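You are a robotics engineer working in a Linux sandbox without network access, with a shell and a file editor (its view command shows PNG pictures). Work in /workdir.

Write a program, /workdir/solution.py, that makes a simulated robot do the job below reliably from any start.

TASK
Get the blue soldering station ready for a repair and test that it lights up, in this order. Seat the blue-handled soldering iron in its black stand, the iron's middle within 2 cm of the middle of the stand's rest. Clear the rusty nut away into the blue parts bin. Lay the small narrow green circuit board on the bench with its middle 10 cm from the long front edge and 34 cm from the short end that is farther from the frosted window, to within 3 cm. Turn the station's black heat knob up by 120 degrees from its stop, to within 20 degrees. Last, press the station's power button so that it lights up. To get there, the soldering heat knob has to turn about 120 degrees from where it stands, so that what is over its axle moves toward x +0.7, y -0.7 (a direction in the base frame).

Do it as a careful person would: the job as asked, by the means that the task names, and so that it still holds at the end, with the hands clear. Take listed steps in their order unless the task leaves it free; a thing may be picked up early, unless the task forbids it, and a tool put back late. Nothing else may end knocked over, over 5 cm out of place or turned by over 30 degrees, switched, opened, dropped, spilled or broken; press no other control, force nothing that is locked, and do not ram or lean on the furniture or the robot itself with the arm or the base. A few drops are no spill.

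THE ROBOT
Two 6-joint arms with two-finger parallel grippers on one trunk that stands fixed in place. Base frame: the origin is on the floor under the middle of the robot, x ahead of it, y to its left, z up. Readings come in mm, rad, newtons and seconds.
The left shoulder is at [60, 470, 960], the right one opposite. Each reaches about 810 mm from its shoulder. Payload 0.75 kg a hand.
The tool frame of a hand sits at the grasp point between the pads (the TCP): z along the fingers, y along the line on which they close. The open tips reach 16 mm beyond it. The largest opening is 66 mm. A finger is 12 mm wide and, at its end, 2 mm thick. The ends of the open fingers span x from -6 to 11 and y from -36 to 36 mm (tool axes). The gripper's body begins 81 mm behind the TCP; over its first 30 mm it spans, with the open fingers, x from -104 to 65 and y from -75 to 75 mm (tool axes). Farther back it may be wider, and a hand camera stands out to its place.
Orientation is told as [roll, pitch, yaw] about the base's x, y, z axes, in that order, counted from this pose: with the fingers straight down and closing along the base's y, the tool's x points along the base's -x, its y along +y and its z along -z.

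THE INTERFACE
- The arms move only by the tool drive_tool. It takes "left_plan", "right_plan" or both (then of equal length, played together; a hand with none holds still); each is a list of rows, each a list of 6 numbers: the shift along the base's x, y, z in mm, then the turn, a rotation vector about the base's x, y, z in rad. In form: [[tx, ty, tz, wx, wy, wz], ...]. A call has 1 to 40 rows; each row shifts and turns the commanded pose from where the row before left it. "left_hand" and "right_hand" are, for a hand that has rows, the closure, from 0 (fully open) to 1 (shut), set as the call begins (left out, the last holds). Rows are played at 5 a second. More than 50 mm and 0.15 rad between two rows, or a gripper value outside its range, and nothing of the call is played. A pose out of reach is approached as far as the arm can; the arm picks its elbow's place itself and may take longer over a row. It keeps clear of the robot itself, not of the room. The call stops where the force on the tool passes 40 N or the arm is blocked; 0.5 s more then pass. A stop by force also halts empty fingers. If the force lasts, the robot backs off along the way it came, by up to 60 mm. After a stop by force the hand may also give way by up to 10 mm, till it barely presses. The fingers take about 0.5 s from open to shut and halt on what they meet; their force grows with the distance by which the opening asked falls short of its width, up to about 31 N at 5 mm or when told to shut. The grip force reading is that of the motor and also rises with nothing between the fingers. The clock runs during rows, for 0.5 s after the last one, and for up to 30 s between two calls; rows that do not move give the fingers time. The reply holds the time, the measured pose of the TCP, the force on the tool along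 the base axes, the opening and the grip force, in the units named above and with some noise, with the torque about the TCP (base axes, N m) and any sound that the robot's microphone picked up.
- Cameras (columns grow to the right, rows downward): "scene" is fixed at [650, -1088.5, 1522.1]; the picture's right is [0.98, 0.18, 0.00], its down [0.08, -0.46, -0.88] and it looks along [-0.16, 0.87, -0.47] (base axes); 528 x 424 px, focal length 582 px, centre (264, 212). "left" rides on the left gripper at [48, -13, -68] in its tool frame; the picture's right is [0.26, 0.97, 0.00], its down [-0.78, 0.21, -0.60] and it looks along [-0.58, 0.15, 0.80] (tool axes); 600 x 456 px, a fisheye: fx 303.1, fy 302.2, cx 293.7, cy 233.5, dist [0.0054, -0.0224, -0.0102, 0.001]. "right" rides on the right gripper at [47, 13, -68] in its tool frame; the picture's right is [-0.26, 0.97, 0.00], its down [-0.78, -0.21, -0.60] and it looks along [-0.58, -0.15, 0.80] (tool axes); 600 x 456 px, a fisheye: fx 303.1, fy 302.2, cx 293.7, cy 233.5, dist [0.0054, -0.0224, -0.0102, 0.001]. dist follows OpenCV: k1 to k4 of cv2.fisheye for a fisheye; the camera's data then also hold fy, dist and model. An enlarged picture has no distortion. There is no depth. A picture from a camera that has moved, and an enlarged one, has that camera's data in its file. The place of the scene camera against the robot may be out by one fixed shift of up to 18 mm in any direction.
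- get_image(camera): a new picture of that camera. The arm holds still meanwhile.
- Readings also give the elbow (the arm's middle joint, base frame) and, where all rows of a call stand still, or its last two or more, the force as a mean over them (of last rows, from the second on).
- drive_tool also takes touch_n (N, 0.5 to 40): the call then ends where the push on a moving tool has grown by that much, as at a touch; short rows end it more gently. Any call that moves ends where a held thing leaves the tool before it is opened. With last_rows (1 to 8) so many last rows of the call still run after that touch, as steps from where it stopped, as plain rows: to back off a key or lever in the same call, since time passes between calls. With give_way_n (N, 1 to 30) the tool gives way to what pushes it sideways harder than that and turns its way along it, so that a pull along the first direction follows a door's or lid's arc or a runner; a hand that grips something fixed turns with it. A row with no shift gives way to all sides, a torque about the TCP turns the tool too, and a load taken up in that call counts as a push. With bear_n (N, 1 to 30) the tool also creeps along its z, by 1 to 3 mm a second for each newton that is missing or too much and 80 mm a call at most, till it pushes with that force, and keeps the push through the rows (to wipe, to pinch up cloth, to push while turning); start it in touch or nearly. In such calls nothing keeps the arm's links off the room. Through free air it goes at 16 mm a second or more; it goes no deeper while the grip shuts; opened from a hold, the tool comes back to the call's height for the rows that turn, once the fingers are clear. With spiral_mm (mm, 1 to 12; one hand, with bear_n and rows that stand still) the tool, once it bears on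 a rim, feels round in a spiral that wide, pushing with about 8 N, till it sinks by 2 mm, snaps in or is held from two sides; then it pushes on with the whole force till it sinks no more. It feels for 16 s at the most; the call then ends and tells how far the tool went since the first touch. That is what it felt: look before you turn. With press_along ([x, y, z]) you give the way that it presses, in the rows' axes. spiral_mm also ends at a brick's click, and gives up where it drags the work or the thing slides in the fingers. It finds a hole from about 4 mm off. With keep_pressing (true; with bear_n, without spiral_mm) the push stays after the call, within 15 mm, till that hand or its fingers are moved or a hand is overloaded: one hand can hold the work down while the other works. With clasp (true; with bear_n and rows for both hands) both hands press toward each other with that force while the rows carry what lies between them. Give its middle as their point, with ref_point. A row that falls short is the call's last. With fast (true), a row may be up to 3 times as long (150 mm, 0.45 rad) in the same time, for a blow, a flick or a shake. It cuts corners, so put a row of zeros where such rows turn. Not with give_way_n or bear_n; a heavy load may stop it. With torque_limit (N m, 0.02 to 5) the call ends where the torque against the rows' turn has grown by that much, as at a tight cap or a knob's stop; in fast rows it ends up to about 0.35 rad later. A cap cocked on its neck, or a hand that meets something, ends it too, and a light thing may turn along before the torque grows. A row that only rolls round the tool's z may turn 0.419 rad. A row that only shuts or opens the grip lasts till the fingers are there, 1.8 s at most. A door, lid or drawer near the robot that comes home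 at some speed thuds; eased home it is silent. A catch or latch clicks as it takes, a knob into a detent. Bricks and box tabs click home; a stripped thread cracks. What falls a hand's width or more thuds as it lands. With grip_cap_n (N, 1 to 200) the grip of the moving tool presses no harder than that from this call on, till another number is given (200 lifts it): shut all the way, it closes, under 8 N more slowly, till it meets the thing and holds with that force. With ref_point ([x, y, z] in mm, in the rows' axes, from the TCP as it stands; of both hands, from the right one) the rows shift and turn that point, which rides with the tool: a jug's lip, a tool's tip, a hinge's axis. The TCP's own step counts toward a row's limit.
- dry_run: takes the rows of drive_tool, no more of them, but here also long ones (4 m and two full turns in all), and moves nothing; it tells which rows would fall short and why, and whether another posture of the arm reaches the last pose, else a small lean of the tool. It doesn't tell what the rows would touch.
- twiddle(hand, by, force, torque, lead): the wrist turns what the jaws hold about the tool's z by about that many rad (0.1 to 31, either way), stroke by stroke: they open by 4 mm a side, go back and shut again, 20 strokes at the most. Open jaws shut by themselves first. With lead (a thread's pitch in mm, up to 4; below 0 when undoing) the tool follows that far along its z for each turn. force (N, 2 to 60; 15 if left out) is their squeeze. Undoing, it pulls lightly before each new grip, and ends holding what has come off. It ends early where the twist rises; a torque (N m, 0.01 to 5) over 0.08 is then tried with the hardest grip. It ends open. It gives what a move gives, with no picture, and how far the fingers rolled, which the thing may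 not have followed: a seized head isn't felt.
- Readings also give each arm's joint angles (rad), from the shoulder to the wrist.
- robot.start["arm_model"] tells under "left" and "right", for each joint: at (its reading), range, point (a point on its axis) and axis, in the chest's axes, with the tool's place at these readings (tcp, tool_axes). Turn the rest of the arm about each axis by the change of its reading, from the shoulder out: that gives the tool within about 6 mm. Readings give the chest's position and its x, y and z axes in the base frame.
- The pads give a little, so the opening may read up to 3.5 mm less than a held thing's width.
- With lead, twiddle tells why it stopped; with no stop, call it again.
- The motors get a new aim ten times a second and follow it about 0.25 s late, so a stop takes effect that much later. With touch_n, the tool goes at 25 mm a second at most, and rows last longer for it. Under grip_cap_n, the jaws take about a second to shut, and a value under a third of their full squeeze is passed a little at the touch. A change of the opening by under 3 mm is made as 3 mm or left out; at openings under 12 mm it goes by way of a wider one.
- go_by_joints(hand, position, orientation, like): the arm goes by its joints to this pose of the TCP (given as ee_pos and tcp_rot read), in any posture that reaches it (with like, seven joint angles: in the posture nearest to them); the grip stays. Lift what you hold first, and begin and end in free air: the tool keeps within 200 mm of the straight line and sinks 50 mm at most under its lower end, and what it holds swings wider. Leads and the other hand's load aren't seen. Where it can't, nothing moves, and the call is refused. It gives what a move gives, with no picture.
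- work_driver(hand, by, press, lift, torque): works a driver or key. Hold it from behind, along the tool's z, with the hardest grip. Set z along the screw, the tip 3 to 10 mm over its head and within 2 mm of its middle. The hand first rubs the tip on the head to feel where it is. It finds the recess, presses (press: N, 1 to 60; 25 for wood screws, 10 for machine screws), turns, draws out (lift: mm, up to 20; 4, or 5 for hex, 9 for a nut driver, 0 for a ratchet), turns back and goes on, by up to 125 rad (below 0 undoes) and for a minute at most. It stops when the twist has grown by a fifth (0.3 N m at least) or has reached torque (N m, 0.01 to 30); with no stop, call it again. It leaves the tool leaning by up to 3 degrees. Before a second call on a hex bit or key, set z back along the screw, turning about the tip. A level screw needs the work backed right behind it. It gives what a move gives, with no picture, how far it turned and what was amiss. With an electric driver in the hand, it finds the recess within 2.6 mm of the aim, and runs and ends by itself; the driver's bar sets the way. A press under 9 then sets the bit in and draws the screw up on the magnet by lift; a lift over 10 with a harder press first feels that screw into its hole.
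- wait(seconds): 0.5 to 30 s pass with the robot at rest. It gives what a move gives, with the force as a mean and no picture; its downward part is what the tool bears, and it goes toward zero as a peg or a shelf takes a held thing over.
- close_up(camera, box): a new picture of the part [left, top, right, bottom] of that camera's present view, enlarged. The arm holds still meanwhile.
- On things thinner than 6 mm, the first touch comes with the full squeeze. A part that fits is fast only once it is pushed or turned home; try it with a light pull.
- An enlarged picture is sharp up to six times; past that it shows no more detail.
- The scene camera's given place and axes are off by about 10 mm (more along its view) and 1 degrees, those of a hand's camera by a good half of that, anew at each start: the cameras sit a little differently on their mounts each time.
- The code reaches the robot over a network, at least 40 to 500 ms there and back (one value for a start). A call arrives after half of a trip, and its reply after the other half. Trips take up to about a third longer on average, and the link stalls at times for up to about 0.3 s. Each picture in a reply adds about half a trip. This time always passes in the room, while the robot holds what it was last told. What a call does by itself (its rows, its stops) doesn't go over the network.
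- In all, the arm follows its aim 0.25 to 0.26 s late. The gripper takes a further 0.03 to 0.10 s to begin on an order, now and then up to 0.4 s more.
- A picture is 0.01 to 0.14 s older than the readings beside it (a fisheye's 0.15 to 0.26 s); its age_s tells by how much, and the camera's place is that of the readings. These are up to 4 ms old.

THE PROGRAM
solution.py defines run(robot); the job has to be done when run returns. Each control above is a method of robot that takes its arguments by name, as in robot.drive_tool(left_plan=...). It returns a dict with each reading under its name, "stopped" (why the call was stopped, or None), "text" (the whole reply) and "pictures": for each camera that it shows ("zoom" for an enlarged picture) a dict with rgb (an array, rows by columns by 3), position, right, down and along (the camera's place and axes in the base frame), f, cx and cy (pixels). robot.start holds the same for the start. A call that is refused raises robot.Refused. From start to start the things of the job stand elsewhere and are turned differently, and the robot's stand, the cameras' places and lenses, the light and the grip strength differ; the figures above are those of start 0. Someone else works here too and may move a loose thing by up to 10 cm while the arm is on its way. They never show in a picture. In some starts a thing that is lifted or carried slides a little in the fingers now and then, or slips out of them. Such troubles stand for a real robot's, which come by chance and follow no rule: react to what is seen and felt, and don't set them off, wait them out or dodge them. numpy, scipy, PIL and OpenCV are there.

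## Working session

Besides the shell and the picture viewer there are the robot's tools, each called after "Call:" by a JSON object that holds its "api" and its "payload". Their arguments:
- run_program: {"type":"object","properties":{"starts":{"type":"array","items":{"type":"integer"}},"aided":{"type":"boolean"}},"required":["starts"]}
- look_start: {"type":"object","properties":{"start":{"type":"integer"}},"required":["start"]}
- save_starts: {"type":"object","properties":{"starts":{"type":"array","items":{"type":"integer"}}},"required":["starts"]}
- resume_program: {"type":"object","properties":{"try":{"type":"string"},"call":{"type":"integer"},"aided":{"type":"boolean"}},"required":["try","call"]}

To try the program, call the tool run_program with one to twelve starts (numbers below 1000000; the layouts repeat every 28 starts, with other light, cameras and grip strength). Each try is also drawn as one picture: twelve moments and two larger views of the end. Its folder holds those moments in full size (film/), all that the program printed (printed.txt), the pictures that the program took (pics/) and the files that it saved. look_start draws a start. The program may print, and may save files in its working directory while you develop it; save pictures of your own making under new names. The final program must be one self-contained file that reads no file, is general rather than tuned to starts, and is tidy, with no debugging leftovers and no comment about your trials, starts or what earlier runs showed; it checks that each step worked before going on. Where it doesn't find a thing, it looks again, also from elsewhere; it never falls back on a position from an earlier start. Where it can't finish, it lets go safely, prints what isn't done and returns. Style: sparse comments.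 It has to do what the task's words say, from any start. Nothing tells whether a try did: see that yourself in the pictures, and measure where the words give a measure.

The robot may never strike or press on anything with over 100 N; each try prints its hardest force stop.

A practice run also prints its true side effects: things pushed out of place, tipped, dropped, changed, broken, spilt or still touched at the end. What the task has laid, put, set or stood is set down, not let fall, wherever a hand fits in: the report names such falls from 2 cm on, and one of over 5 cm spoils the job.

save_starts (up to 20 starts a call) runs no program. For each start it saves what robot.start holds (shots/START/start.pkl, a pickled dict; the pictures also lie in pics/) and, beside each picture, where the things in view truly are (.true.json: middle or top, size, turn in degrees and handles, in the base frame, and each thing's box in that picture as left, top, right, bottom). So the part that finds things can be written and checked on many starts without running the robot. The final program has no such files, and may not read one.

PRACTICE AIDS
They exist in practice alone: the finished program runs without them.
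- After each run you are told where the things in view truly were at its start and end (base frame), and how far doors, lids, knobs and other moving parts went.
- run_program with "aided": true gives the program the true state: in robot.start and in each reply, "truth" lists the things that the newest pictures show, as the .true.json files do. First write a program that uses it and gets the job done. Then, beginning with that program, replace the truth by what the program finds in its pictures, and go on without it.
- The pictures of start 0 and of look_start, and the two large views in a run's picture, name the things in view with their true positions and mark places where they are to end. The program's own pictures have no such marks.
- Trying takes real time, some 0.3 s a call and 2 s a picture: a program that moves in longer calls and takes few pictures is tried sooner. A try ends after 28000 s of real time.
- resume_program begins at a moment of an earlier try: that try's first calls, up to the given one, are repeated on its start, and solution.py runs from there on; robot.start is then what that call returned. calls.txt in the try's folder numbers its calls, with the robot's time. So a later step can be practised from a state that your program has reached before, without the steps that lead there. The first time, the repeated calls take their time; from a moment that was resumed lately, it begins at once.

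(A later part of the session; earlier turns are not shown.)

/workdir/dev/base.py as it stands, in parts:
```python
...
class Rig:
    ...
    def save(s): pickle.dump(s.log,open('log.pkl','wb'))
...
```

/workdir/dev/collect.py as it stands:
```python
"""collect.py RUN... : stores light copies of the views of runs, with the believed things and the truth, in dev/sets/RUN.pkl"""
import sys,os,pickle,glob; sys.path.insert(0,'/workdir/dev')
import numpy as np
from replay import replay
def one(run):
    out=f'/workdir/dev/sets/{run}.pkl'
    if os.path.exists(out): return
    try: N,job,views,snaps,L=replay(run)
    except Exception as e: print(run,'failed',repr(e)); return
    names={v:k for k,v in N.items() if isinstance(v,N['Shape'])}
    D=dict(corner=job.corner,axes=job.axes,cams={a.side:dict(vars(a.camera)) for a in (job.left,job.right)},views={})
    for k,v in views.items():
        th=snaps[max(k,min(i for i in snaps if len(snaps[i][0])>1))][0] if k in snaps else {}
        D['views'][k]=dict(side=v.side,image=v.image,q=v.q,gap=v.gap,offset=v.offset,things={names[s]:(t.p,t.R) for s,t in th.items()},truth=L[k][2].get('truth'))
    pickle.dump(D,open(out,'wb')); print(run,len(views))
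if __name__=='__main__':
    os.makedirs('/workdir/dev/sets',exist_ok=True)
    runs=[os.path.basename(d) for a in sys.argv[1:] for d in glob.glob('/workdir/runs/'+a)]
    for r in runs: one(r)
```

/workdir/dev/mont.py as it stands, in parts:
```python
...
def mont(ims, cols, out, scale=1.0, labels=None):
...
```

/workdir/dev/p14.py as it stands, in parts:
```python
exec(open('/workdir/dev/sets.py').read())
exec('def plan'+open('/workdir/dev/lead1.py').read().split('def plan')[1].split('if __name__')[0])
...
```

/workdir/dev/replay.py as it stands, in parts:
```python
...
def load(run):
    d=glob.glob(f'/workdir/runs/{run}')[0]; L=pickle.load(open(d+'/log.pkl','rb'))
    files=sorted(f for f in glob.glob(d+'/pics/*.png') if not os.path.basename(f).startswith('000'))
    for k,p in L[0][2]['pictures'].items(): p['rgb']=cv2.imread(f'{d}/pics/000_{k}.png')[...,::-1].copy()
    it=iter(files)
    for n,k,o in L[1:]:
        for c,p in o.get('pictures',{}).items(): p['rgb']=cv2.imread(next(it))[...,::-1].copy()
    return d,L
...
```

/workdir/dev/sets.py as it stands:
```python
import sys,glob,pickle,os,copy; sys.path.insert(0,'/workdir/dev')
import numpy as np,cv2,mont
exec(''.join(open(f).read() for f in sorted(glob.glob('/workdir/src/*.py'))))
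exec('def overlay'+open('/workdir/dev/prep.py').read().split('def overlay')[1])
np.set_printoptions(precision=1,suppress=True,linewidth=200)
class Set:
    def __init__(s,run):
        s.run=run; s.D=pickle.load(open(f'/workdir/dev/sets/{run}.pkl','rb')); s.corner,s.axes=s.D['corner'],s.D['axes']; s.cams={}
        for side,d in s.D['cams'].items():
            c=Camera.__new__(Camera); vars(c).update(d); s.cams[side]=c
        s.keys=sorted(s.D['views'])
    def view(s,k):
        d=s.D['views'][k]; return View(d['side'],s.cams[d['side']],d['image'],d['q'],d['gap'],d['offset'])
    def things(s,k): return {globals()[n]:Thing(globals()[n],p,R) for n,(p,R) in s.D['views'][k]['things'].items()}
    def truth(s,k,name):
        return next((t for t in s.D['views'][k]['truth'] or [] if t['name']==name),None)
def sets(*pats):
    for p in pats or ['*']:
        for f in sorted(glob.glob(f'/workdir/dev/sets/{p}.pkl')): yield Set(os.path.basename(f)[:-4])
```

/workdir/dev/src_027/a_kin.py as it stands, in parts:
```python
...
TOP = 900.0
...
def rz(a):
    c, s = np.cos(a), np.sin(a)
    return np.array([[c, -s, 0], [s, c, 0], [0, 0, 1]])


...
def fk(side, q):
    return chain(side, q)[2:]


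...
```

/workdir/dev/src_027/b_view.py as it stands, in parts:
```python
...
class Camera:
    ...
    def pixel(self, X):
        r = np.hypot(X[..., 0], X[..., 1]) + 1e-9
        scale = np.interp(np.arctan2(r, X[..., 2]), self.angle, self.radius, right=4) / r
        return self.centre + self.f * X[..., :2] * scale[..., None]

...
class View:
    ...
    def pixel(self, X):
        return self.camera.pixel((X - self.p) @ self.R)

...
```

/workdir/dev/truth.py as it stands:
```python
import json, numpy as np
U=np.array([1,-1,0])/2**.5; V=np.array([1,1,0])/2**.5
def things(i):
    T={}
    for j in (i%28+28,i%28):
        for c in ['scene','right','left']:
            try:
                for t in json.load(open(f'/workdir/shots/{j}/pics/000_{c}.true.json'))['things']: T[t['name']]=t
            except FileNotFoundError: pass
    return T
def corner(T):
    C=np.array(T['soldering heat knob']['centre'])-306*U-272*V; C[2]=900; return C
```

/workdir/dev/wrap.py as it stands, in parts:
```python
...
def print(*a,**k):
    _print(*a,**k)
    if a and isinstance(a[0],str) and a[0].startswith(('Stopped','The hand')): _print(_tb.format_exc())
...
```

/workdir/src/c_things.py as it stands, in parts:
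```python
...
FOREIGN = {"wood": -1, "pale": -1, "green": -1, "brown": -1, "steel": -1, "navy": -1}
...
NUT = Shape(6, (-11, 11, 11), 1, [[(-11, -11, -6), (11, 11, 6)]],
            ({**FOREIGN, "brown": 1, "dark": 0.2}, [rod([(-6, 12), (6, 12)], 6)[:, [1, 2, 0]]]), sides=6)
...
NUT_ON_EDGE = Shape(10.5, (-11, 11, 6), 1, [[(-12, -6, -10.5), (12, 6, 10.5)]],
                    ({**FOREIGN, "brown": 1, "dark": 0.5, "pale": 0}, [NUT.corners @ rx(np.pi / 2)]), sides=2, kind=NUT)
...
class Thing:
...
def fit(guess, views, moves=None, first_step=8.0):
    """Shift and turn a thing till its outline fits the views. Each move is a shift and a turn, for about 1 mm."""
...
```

View /workdir/dev/a.png

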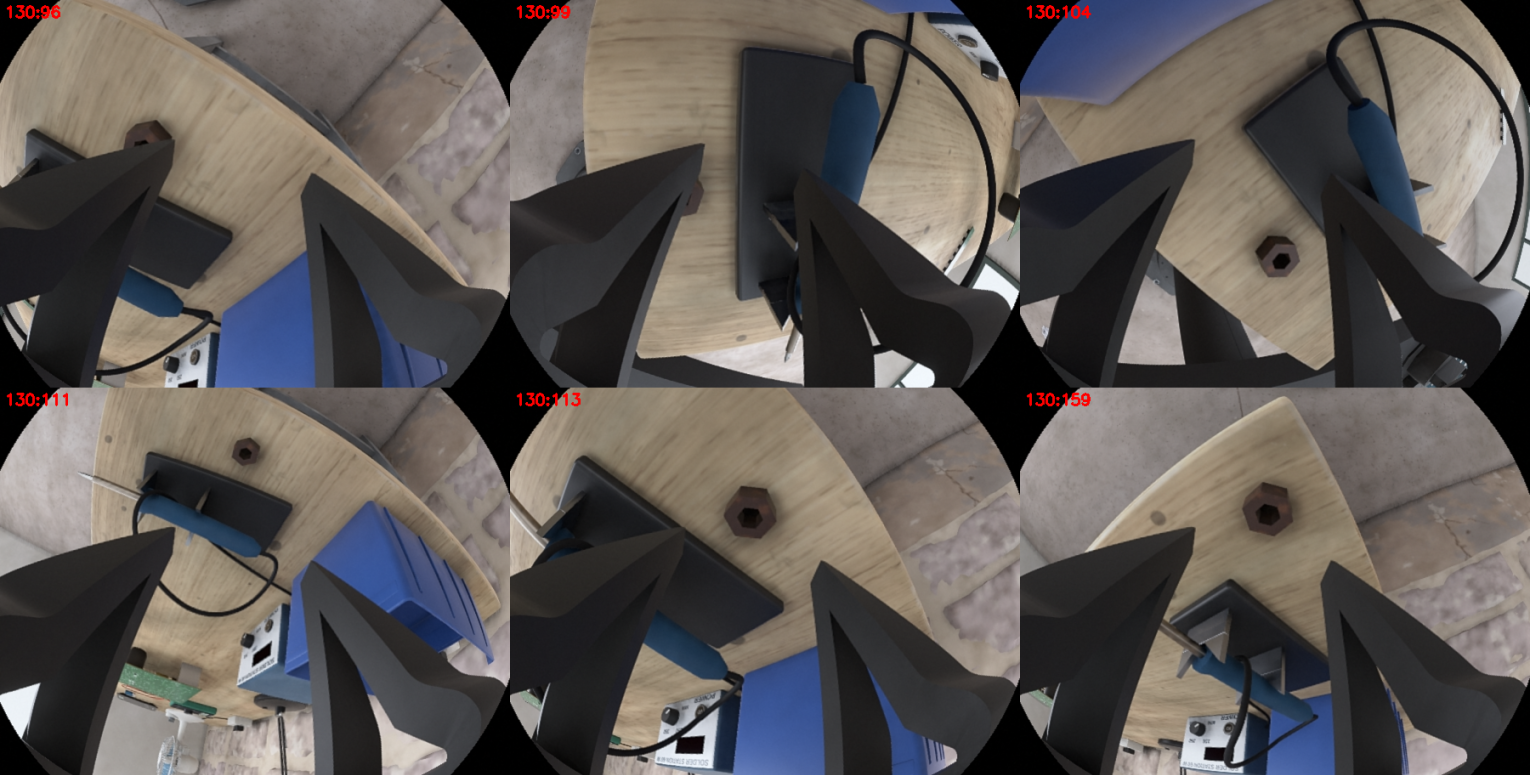

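```bash
cd /workdir; cat > /tmp/q.py <<'EOF'
import glob,pickle,numpy as np
for d in sorted(glob.glob('/workdir/runs/0[12]*')):
    try: L=pickle.load(open(d+'/log.pkl','rb'))
    except Exception: continue
    ks=[]
    for i,(n,k,o) in enumerate(L):
        if n!='get_image': continue
        T={t['name']:t for t in o.get('truth') or []}
        t=T.get('rusty nut')
        if t and 'foot_top_z' in t and t['foot_top_z'][0]<902 and t['foot_top_z'][1]>915: ks.append(i)
    if ks: print(d[-14:],ks[:12])
EOF
python3 /tmp/q.py; for r in 028_start130 026_start72; do python3 dev/collect.py $r | tail -1; done
```

```text
ns/017_start20 [75, 82, 84, 87, 93, 100, 103, 105, 108, 117, 125, 128]
ns/017_start27 [75, 77, 79, 81, 83]
ns/018_start22 [82, 89, 91, 94, 100, 107, 110, 112, 115, 123, 125, 133]
ns/018_start24 [67, 70, 72, 76, 79, 82, 91, 93, 95, 97]
uns/019_start4 [63, 71, 73, 76, 81, 88, 91, 93, 96, 104, 106, 114]
uns/021_start5 [105, 107, 109, 111, 113, 115, 119]
uns/021_start9 [131, 133, 135, 137, 139, 141, 146, 159, 161, 163, 165, 167]
ns/022_start17 [205, 213, 215, 217, 219, 221, 223, 226, 232, 240, 242, 244]
ns/023_start20 [110, 119, 121, 123, 125, 127, 129, 132, 134, 139, 146, 148]
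ns/023_start22 [160, 162, 168, 170, 172, 174, 176, 178, 181, 186, 193, 195]
uns/023_start5 [218, 220, 222, 224, 226, 228, 232, 243, 245, 247, 249, 251]
uns/023_start9 [253, 255, 257, 259, 261, 263, 267, 277, 279, 281, 283, 285]
ns/024_start33 [184]
ns/025_start78 [111, 118, 120, 122, 124, 126, 128, 131, 137, 144, 146, 148]
ns/026_start71 [112, 121, 123, 125, 127, 129, 131, 134, 142, 150, 152, 154]
028_start130 97
026_start72 95
```

```bash
cd /workdir; cat > /tmp/q.py <<'EOF'
import glob,pickle,numpy as np
for d in sorted(glob.glob('/workdir/runs/0[12]*')):
    try: L=pickle.load(open(d+'/log.pkl','rb'))
    except Exception: continue
    ks={}
    for i,(n,k,o) in enumerate(L):
        if n!='get_image': continue
        T={t['name']:t for t in o.get('truth') or []}
        t=T.get('rusty nut')
        if t and 'foot_top_z' in t and t['foot_top_z'][0]<902 and t['foot_top_z'][1]>915: ks.setdefault((tuple(t['centre']),tuple(t['foot_top_z'])),[]).append(i)
    for a,b in ks.items(): print(d[-14:],a,b[:8])
EOF
python3 /tmp/q.py
```

```text
ns/017_start20 ((602.0, 87.0, 914.0), (899.0, 930.0)) [75, 82, 84, 87, 93, 100, 103, 105]
ns/017_start27 ((599.0, 33.0, 914.0), (899.0, 930.0)) [75, 77, 79, 81, 83]
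ns/018_start22 ((575.0, 19.0, 914.0), (899.0, 930.0)) [82, 89, 91, 94, 100, 107, 110, 112]
ns/018_start24 ((480.0, -125.0, 910.0), (895.0, 926.0)) [67, 70, 72, 76, 79, 82]
ns/018_start24 ((484.0, -125.0, 910.0), (895.0, 926.0)) [91, 93, 95, 97]
uns/019_start4 ((603.0, 75.0, 914.0), (899.0, 930.0)) [63, 71, 73, 76, 81, 88, 91, 93]
uns/021_start5 ((359.0, 25.0, 908.0), (900.0, 916.0)) [105, 107, 109, 111, 113, 115, 119]
uns/021_start9 ((368.0, 41.0, 909.0), (900.0, 917.0)) [131, 133, 135, 137, 139, 141, 146]
uns/021_start9 ((360.0, -3.0, 908.0), (900.0, 917.0)) [159, 161, 163, 165, 167, 169, 173]
ns/022_start17 ((606.0, 5.0, 914.0), (899.0, 930.0)) [205, 213, 215, 217, 219, 221, 223, 226]
ns/023_start20 ((601.0, 86.0, 914.0), (899.0, 930.0)) [110, 119, 121, 123, 125, 127, 129, 132]
ns/023_start22 ((578.0, 12.0, 916.0), (900.0, 932.0)) [160, 162, 168, 170, 172, 174, 176, 178]
uns/023_start5 ((410.0, 26.0, 908.0), (900.0, 917.0)) [218, 220, 222, 224, 226, 228, 232]
uns/023_start5 ((389.0, -13.0, 908.0), (900.0, 916.0)) [243, 245, 247, 249, 251, 253]
uns/023_start9 ((382.0, 22.0, 908.0), (900.0, 917.0)) [253, 255, 257, 259, 261, 263, 267]
uns/023_start9 ((389.0, -3.0, 910.0), (898.0, 921.0)) [277, 279, 281, 283, 285, 287]
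ns/024_start33 ((577.0, 98.0, 914.0), (899.0, 930.0)) [184]
ns/025_start78 ((579.0, 15.0, 915.0), (901.0, 930.0)) [111, 118, 120, 122, 124, 126, 128, 131]
ns/026_start71 ((594.0, 16.0, 914.0), (899.0, 930.0)) [112, 121, 123, 125, 127, 129, 131, 134]
```

```bash
cd /workdir; cat > dev/p16.py <<'EOF'
exec(open('/workdir/dev/sets.py').read())
import truth as TR
cases={'018_start24':[67,70,72,76,79,82,91,93,95,97],'021_start16':[118,120,122],'022_start3':[156,158],'024_start37':[95,97],'026_start72':[164,166,168],'028_start130':[96,99,104,111,113,159],'021_start5':[105,107,119],'023_start9':[253,267,277]}
ims=[]
for run,ks in cases.items():
    S=Set(run)
    for k in ks:
        if k not in S.keys: continue
        v=S.view(k); t=S.truth(k,'rusty nut'); kn=None
        for kk in S.keys:
            kn=kn or S.truth(kk,'soldering heat knob')
        if not t: continue
        c0=np.array(kn['centre'])-306*np.array([.7071,-.7071,0])-272*np.array([.7071,.7071,0]); c0[2]=900
        p=S.corner+S.axes@((np.array(t['centre'])-c0)@rz(-np.pi/4))
        out=f'{run} {k} z {t["centre"][2]} d {np.linalg.norm(v.p-p):.0f}'
        for form in (NUT,NUT_ON_EDGE):
            f=max((fit(Thing(form,[*p[:2],TOP+form.height],rz(y)),[v],None,4.0) for y in (0,0.8,1.6,2.4)),key=lambda t:t.score)
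            out+=f' | q {f.quality:.2f} s {f.score:.0f} seen {f.seen:.2f} off {np.linalg.norm((f.p-p)[:2]):.0f}'
        x,y=v.pixel(p).astype(int)
        im=cv2.copyMakeBorder(v.image[...,::-1],60,60,60,60,cv2.BORDER_CONSTANT)[max(0,y):y+120,max(0,x):x+120]
        if im.shape[:2]==(120,120): ims.append(cv2.putText(cv2.resize(im,(200,200)),f'{run[:3]}_{run[9:]} {k}',(2,14),0,0.5,(0,0,255),1))
        print(out)
mont.mont(ims,8,'/workdir/dev/a.png',1.0)
EOF
python3 dev/p16.py
```

```text
018_start24 67 z 910.0 d 357 | q 0.00 s 0 seen 0.00 off 0 | q 0.00 s 0 seen 0.00 off 0
018_start24 70 z 910.0 d 433 | q 0.00 s 0 seen 0.00 off 84 | q -0.37 s -48 seen 1.00 off 48
018_start24 72 z 910.0 d 330 | q 0.51 s 136 seen 1.00 off 5 | q 0.64 s 154 seen 1.00 off 4
018_start24 76 z 910.0 d 129 | q -0.03 s -19 seen 1.00 off 3 | q 0.65 s 305 seen 1.00 off 3
018_start24 79 z 910.0 d 282 | q 0.63 s 197 seen 1.00 off 5 | q 0.76 s 219 seen 1.00 off 4
018_start24 82 z 910.0 d 129 | q -0.03 s -23 seen 1.00 off 3 | q 0.64 s 302 seen 1.00 off 3
018_start24 91 z 910.0 d 285 | q 0.02 s 6 seen 1.00 off 5 | q 0.50 s 106 seen 1.00 off 4
018_start24 93 z 910.0 d 284 | q 0.42 s 132 seen 1.00 off 3 | q 0.65 s 176 seen 1.00 off 4
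018_start24 95 z 910.0 d 346 | q 0.00 s 0 seen 1.00 off 8 | q 0.39 s 69 seen 1.00 off 4
018_start24 97 z 910.0 d 339 | q 0.28 s 74 seen 1.00 off 5 | q 0.54 s 115 seen 1.00 off 3
021_start16 118 z 906.0 d 134 | q 0.33 s 240 seen 1.00 off 4 | q 0.54 s 355 seen 1.00 off 6
021_start16 120 z 906.0 d 136 | q 0.38 s 270 seen 1.00 off 4 | q 0.61 s 369 seen 1.00 off 6
021_start16 122 z 906.0 d 137 | q 0.32 s 224 seen 1.00 off 4 | q 0.56 s 335 seen 1.00 off 6
022_start3 156 z 906.0 d 133 | q 0.34 s 249 seen 1.00 off 2 | q 0.59 s 362 seen 1.00 off 6
022_start3 158 z 906.0 d 138 | q 0.44 s 298 seen 1.00 off 2 | q 0.64 s 358 seen 1.00 off 4
024_start37 95 z 906.0 d 136 | q 0.08 s 56 seen 1.00 off 6 | q 0.36 s 256 seen 1.00 off 12
024_start37 97 z 906.0 d 138 | q 0.56 s 383 seen 1.00 off 6 | q 0.70 s 463 seen 1.00 off 7
026_start72 164 z 906.0 d 122 | q 0.25 s 206 seen 1.00 off 6 | q 0.50 s 317 seen 1.00 off 8
026_start72 166 z 906.0 d 134 | q 0.34 s 248 seen 1.00 off 5 | q 0.54 s 352 seen 1.00 off 8
028_start130 96 z 906.0 d 133 | q 0.87 s 204 seen 0.32 off 2 | q 0.90 s 195 seen 0.30 off 5
028_start130 99 z 906.0 d 126 | q 0.22 s 16 seen 0.10 off 2 | q 0.43 s 32 seen 0.11 off 3
028_start130 104 z 906.0 d 150 | q 0.06 s 35 seen 1.00 off 1 | q 0.44 s 243 seen 1.00 off 4
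028_start130 111 z 906.0 d 229 | q 0.72 s 291 seen 1.00 off 2 | q 0.80 s 278 seen 1.00 off 3
028_start130 113 z 906.0 d 122 | q 0.79 s 626 seen 1.00 off 2 | q 0.80 s 564 seen 1.00 off 4
028_start130 159 z 906.0 d 123 | q 0.81 s 625 seen 1.00 off 0 | q 0.81 s 556 seen 1.00 off 2
021_start5 105 z 908.0 d 381 | q 0.76 s 179 seen 1.00 off 4 | q 0.72 s 186 seen 1.00 off 3
021_start5 107 z 908.0 d 358 | q 0.76 s 198 seen 1.00 off 4 | q 0.77 s 209 seen 1.00 off 3
021_start5 119 z 908.0 d 135 | q 0.83 s 589 seen 1.00 off 4 | q 0.85 s 625 seen 1.00 off 5
023_start9 253 z 908.0 d 381 | q 0.00 s 0 seen 0.00 off 0 | q 0.00 s 0 seen 0.00 off 0
023_start9 267 z 908.0 d 133 | q 0.78 s 566 seen 1.00 off 5 | q 0.81 s 583 seen 1.00 off 8
023_start9 277 z 910.0 d 364 | q 0.00 s 0 seen 0.00 off 0 | q 0.00 s 0 seen 0.00 off 0
```

View /workdir/dev/a.png

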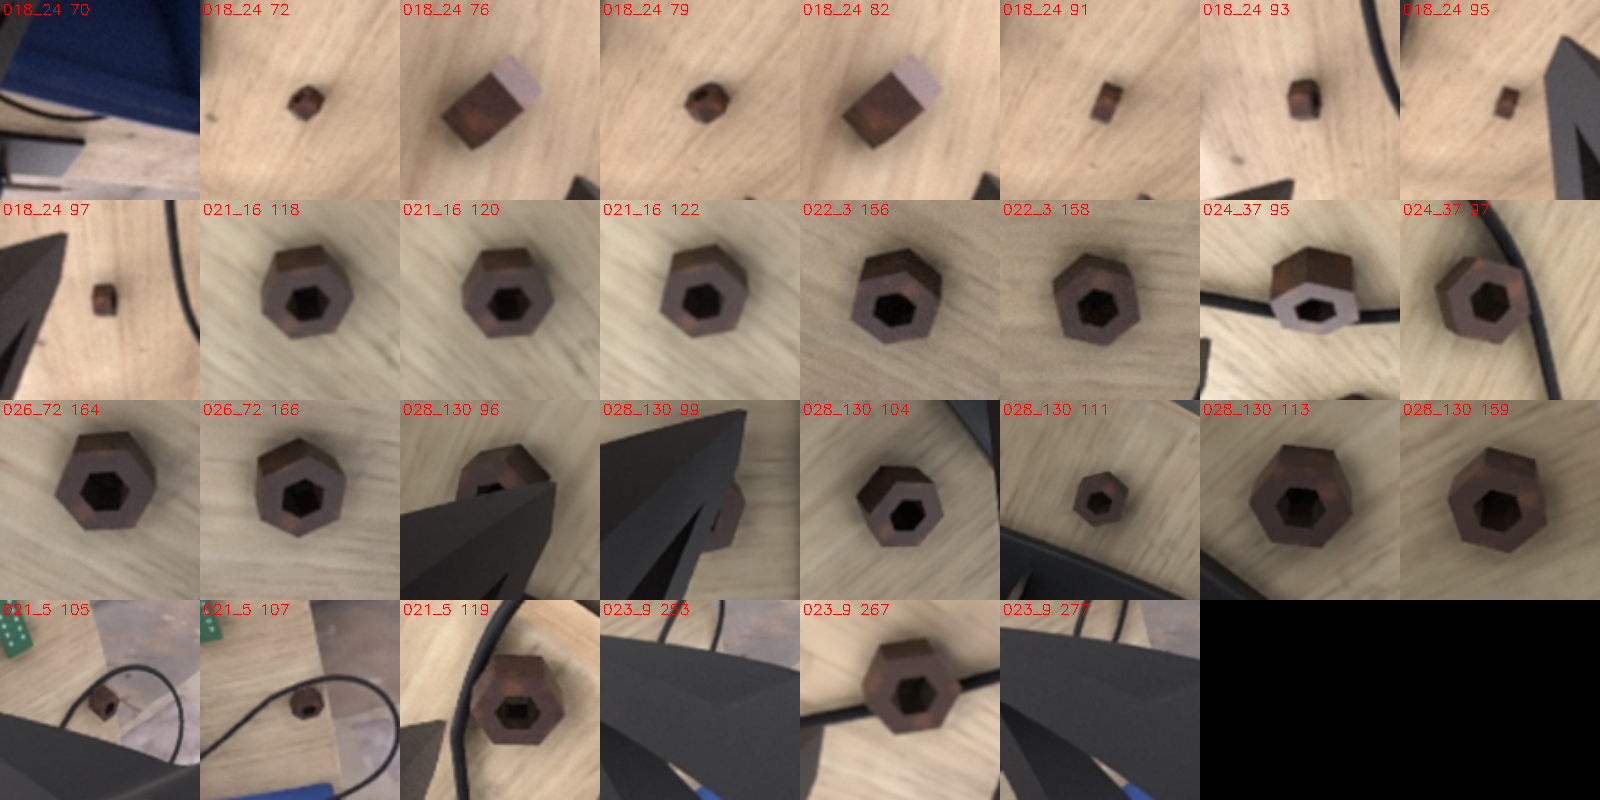

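```bash
cd /workdir; cat > dev/p17.py <<'EOF'
exec(open('/workdir/dev/sets.py').read())
VAR={'old':{**FOREIGN,"brown":1,"dark":0.2},'a':{**FOREIGN,"brown":1,"dark":0.3,"pale":0.3},'b':{**FOREIGN,"brown":1,"dark":0.3,"pale":0.1}}
rows=[]
for S in sets(*sys.argv[2:]):
    kn=None
    for kk in S.keys: kn=kn or S.truth(kk,'soldering heat knob')
    if not kn: continue
    c0=np.array(kn['centre'])-306*np.array([.7071,-.7071,0])-272*np.array([.7071,.7071,0]); c0[2]=900
    n=0
    for k in S.keys:
        t=S.truth(k,'rusty nut')
        if not t or t['centre'][2]>906.5 or k<12: continue
        d=S.D['views'][k]; p=S.corner+S.axes@((np.array(t['centre'])-c0)@rz(-np.pi/4))
        dist=np.linalg.norm(fk(d['side'],d['q']+d['offset'])[0]-p)
        if dist>80 and (k%12>1 or dist>300): continue
        v=S.view(k); row=[dist]
        for name,sc in VAR.items():
            NUT.scores=[sc]
            f=max((fit(Thing(NUT,[*p[:2],TOP+6],rz(y)),[v],None,4.0) for y in (0,0.5)),key=lambda t:t.score)
            row+=[f.quality,*(f.p-p)[:2]]
        if f.seen>0.9: rows.append(row)
np.save(f'/tmp/{sys.argv[1]}.npy',rows)
EOF
(timeout 500 python3 dev/p17.py a '020*' '021*' '019*' & timeout 500 python3 dev/p17.py b '02[2-8]*'; wait); python3 - <<'EOF'
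import numpy as np
np.set_printoptions(precision=2,suppress=True,linewidth=200)
R=np.concatenate([np.load('/tmp/a.npy'),np.load('/tmp/b.npy')])
for nm,m in (('close',R[:,0]<80),('far',R[:,0]>=80)):
    r=R[m]; print(nm,len(r))
    for i,n in enumerate(('old','a','b')):
        q=r[:,1+3*i]; e=np.linalg.norm(r[:,2+3*i:4+3*i],axis=1); d=np.linalg.norm(r[:,2+3*i:4+3*i]-r[:,2:4],axis=1)
        print(n,'q',np.percentile(q,[0,1,3,10,50]),'under',(q<0.35).sum(),'err',np.percentile(e,[50,90,99,100]),'vs old',np.percentile(d,[50,90,99,100]))
EOF
```

```text
close 134
old q [0.06 0.13 0.32 0.43 0.71] under 9 err [2.76 5.29 6.94 8.06] vs old [0. 0. 0. 0.]
a q [0.32 0.35 0.39 0.49 0.74] under 2 err [2.87 5.32 6.94 7.83] vs old [0.   0.28 0.86 1.  ]
b q [0.32 0.34 0.38 0.49 0.74] under 3 err [2.83 5.29 6.94 7.83] vs old [0.   0.32 0.71 1.  ]
far 101
old q [0.28 0.43 0.48 0.53 0.66] under 1 err [4.27 5.7  8.28 8.28] vs old [0. 0. 0. 0.]
a q [0.46 0.47 0.52 0.56 0.67] under 0 err [4.27 5.7  8.32 8.32] vs old [0.   0.5  0.83 1.12]
b q [0.44 0.47 0.52 0.56 0.67] under 0 err [4.27 5.7  8.32 8.32] vs old [0.   0.5  0.83 1.12]
```

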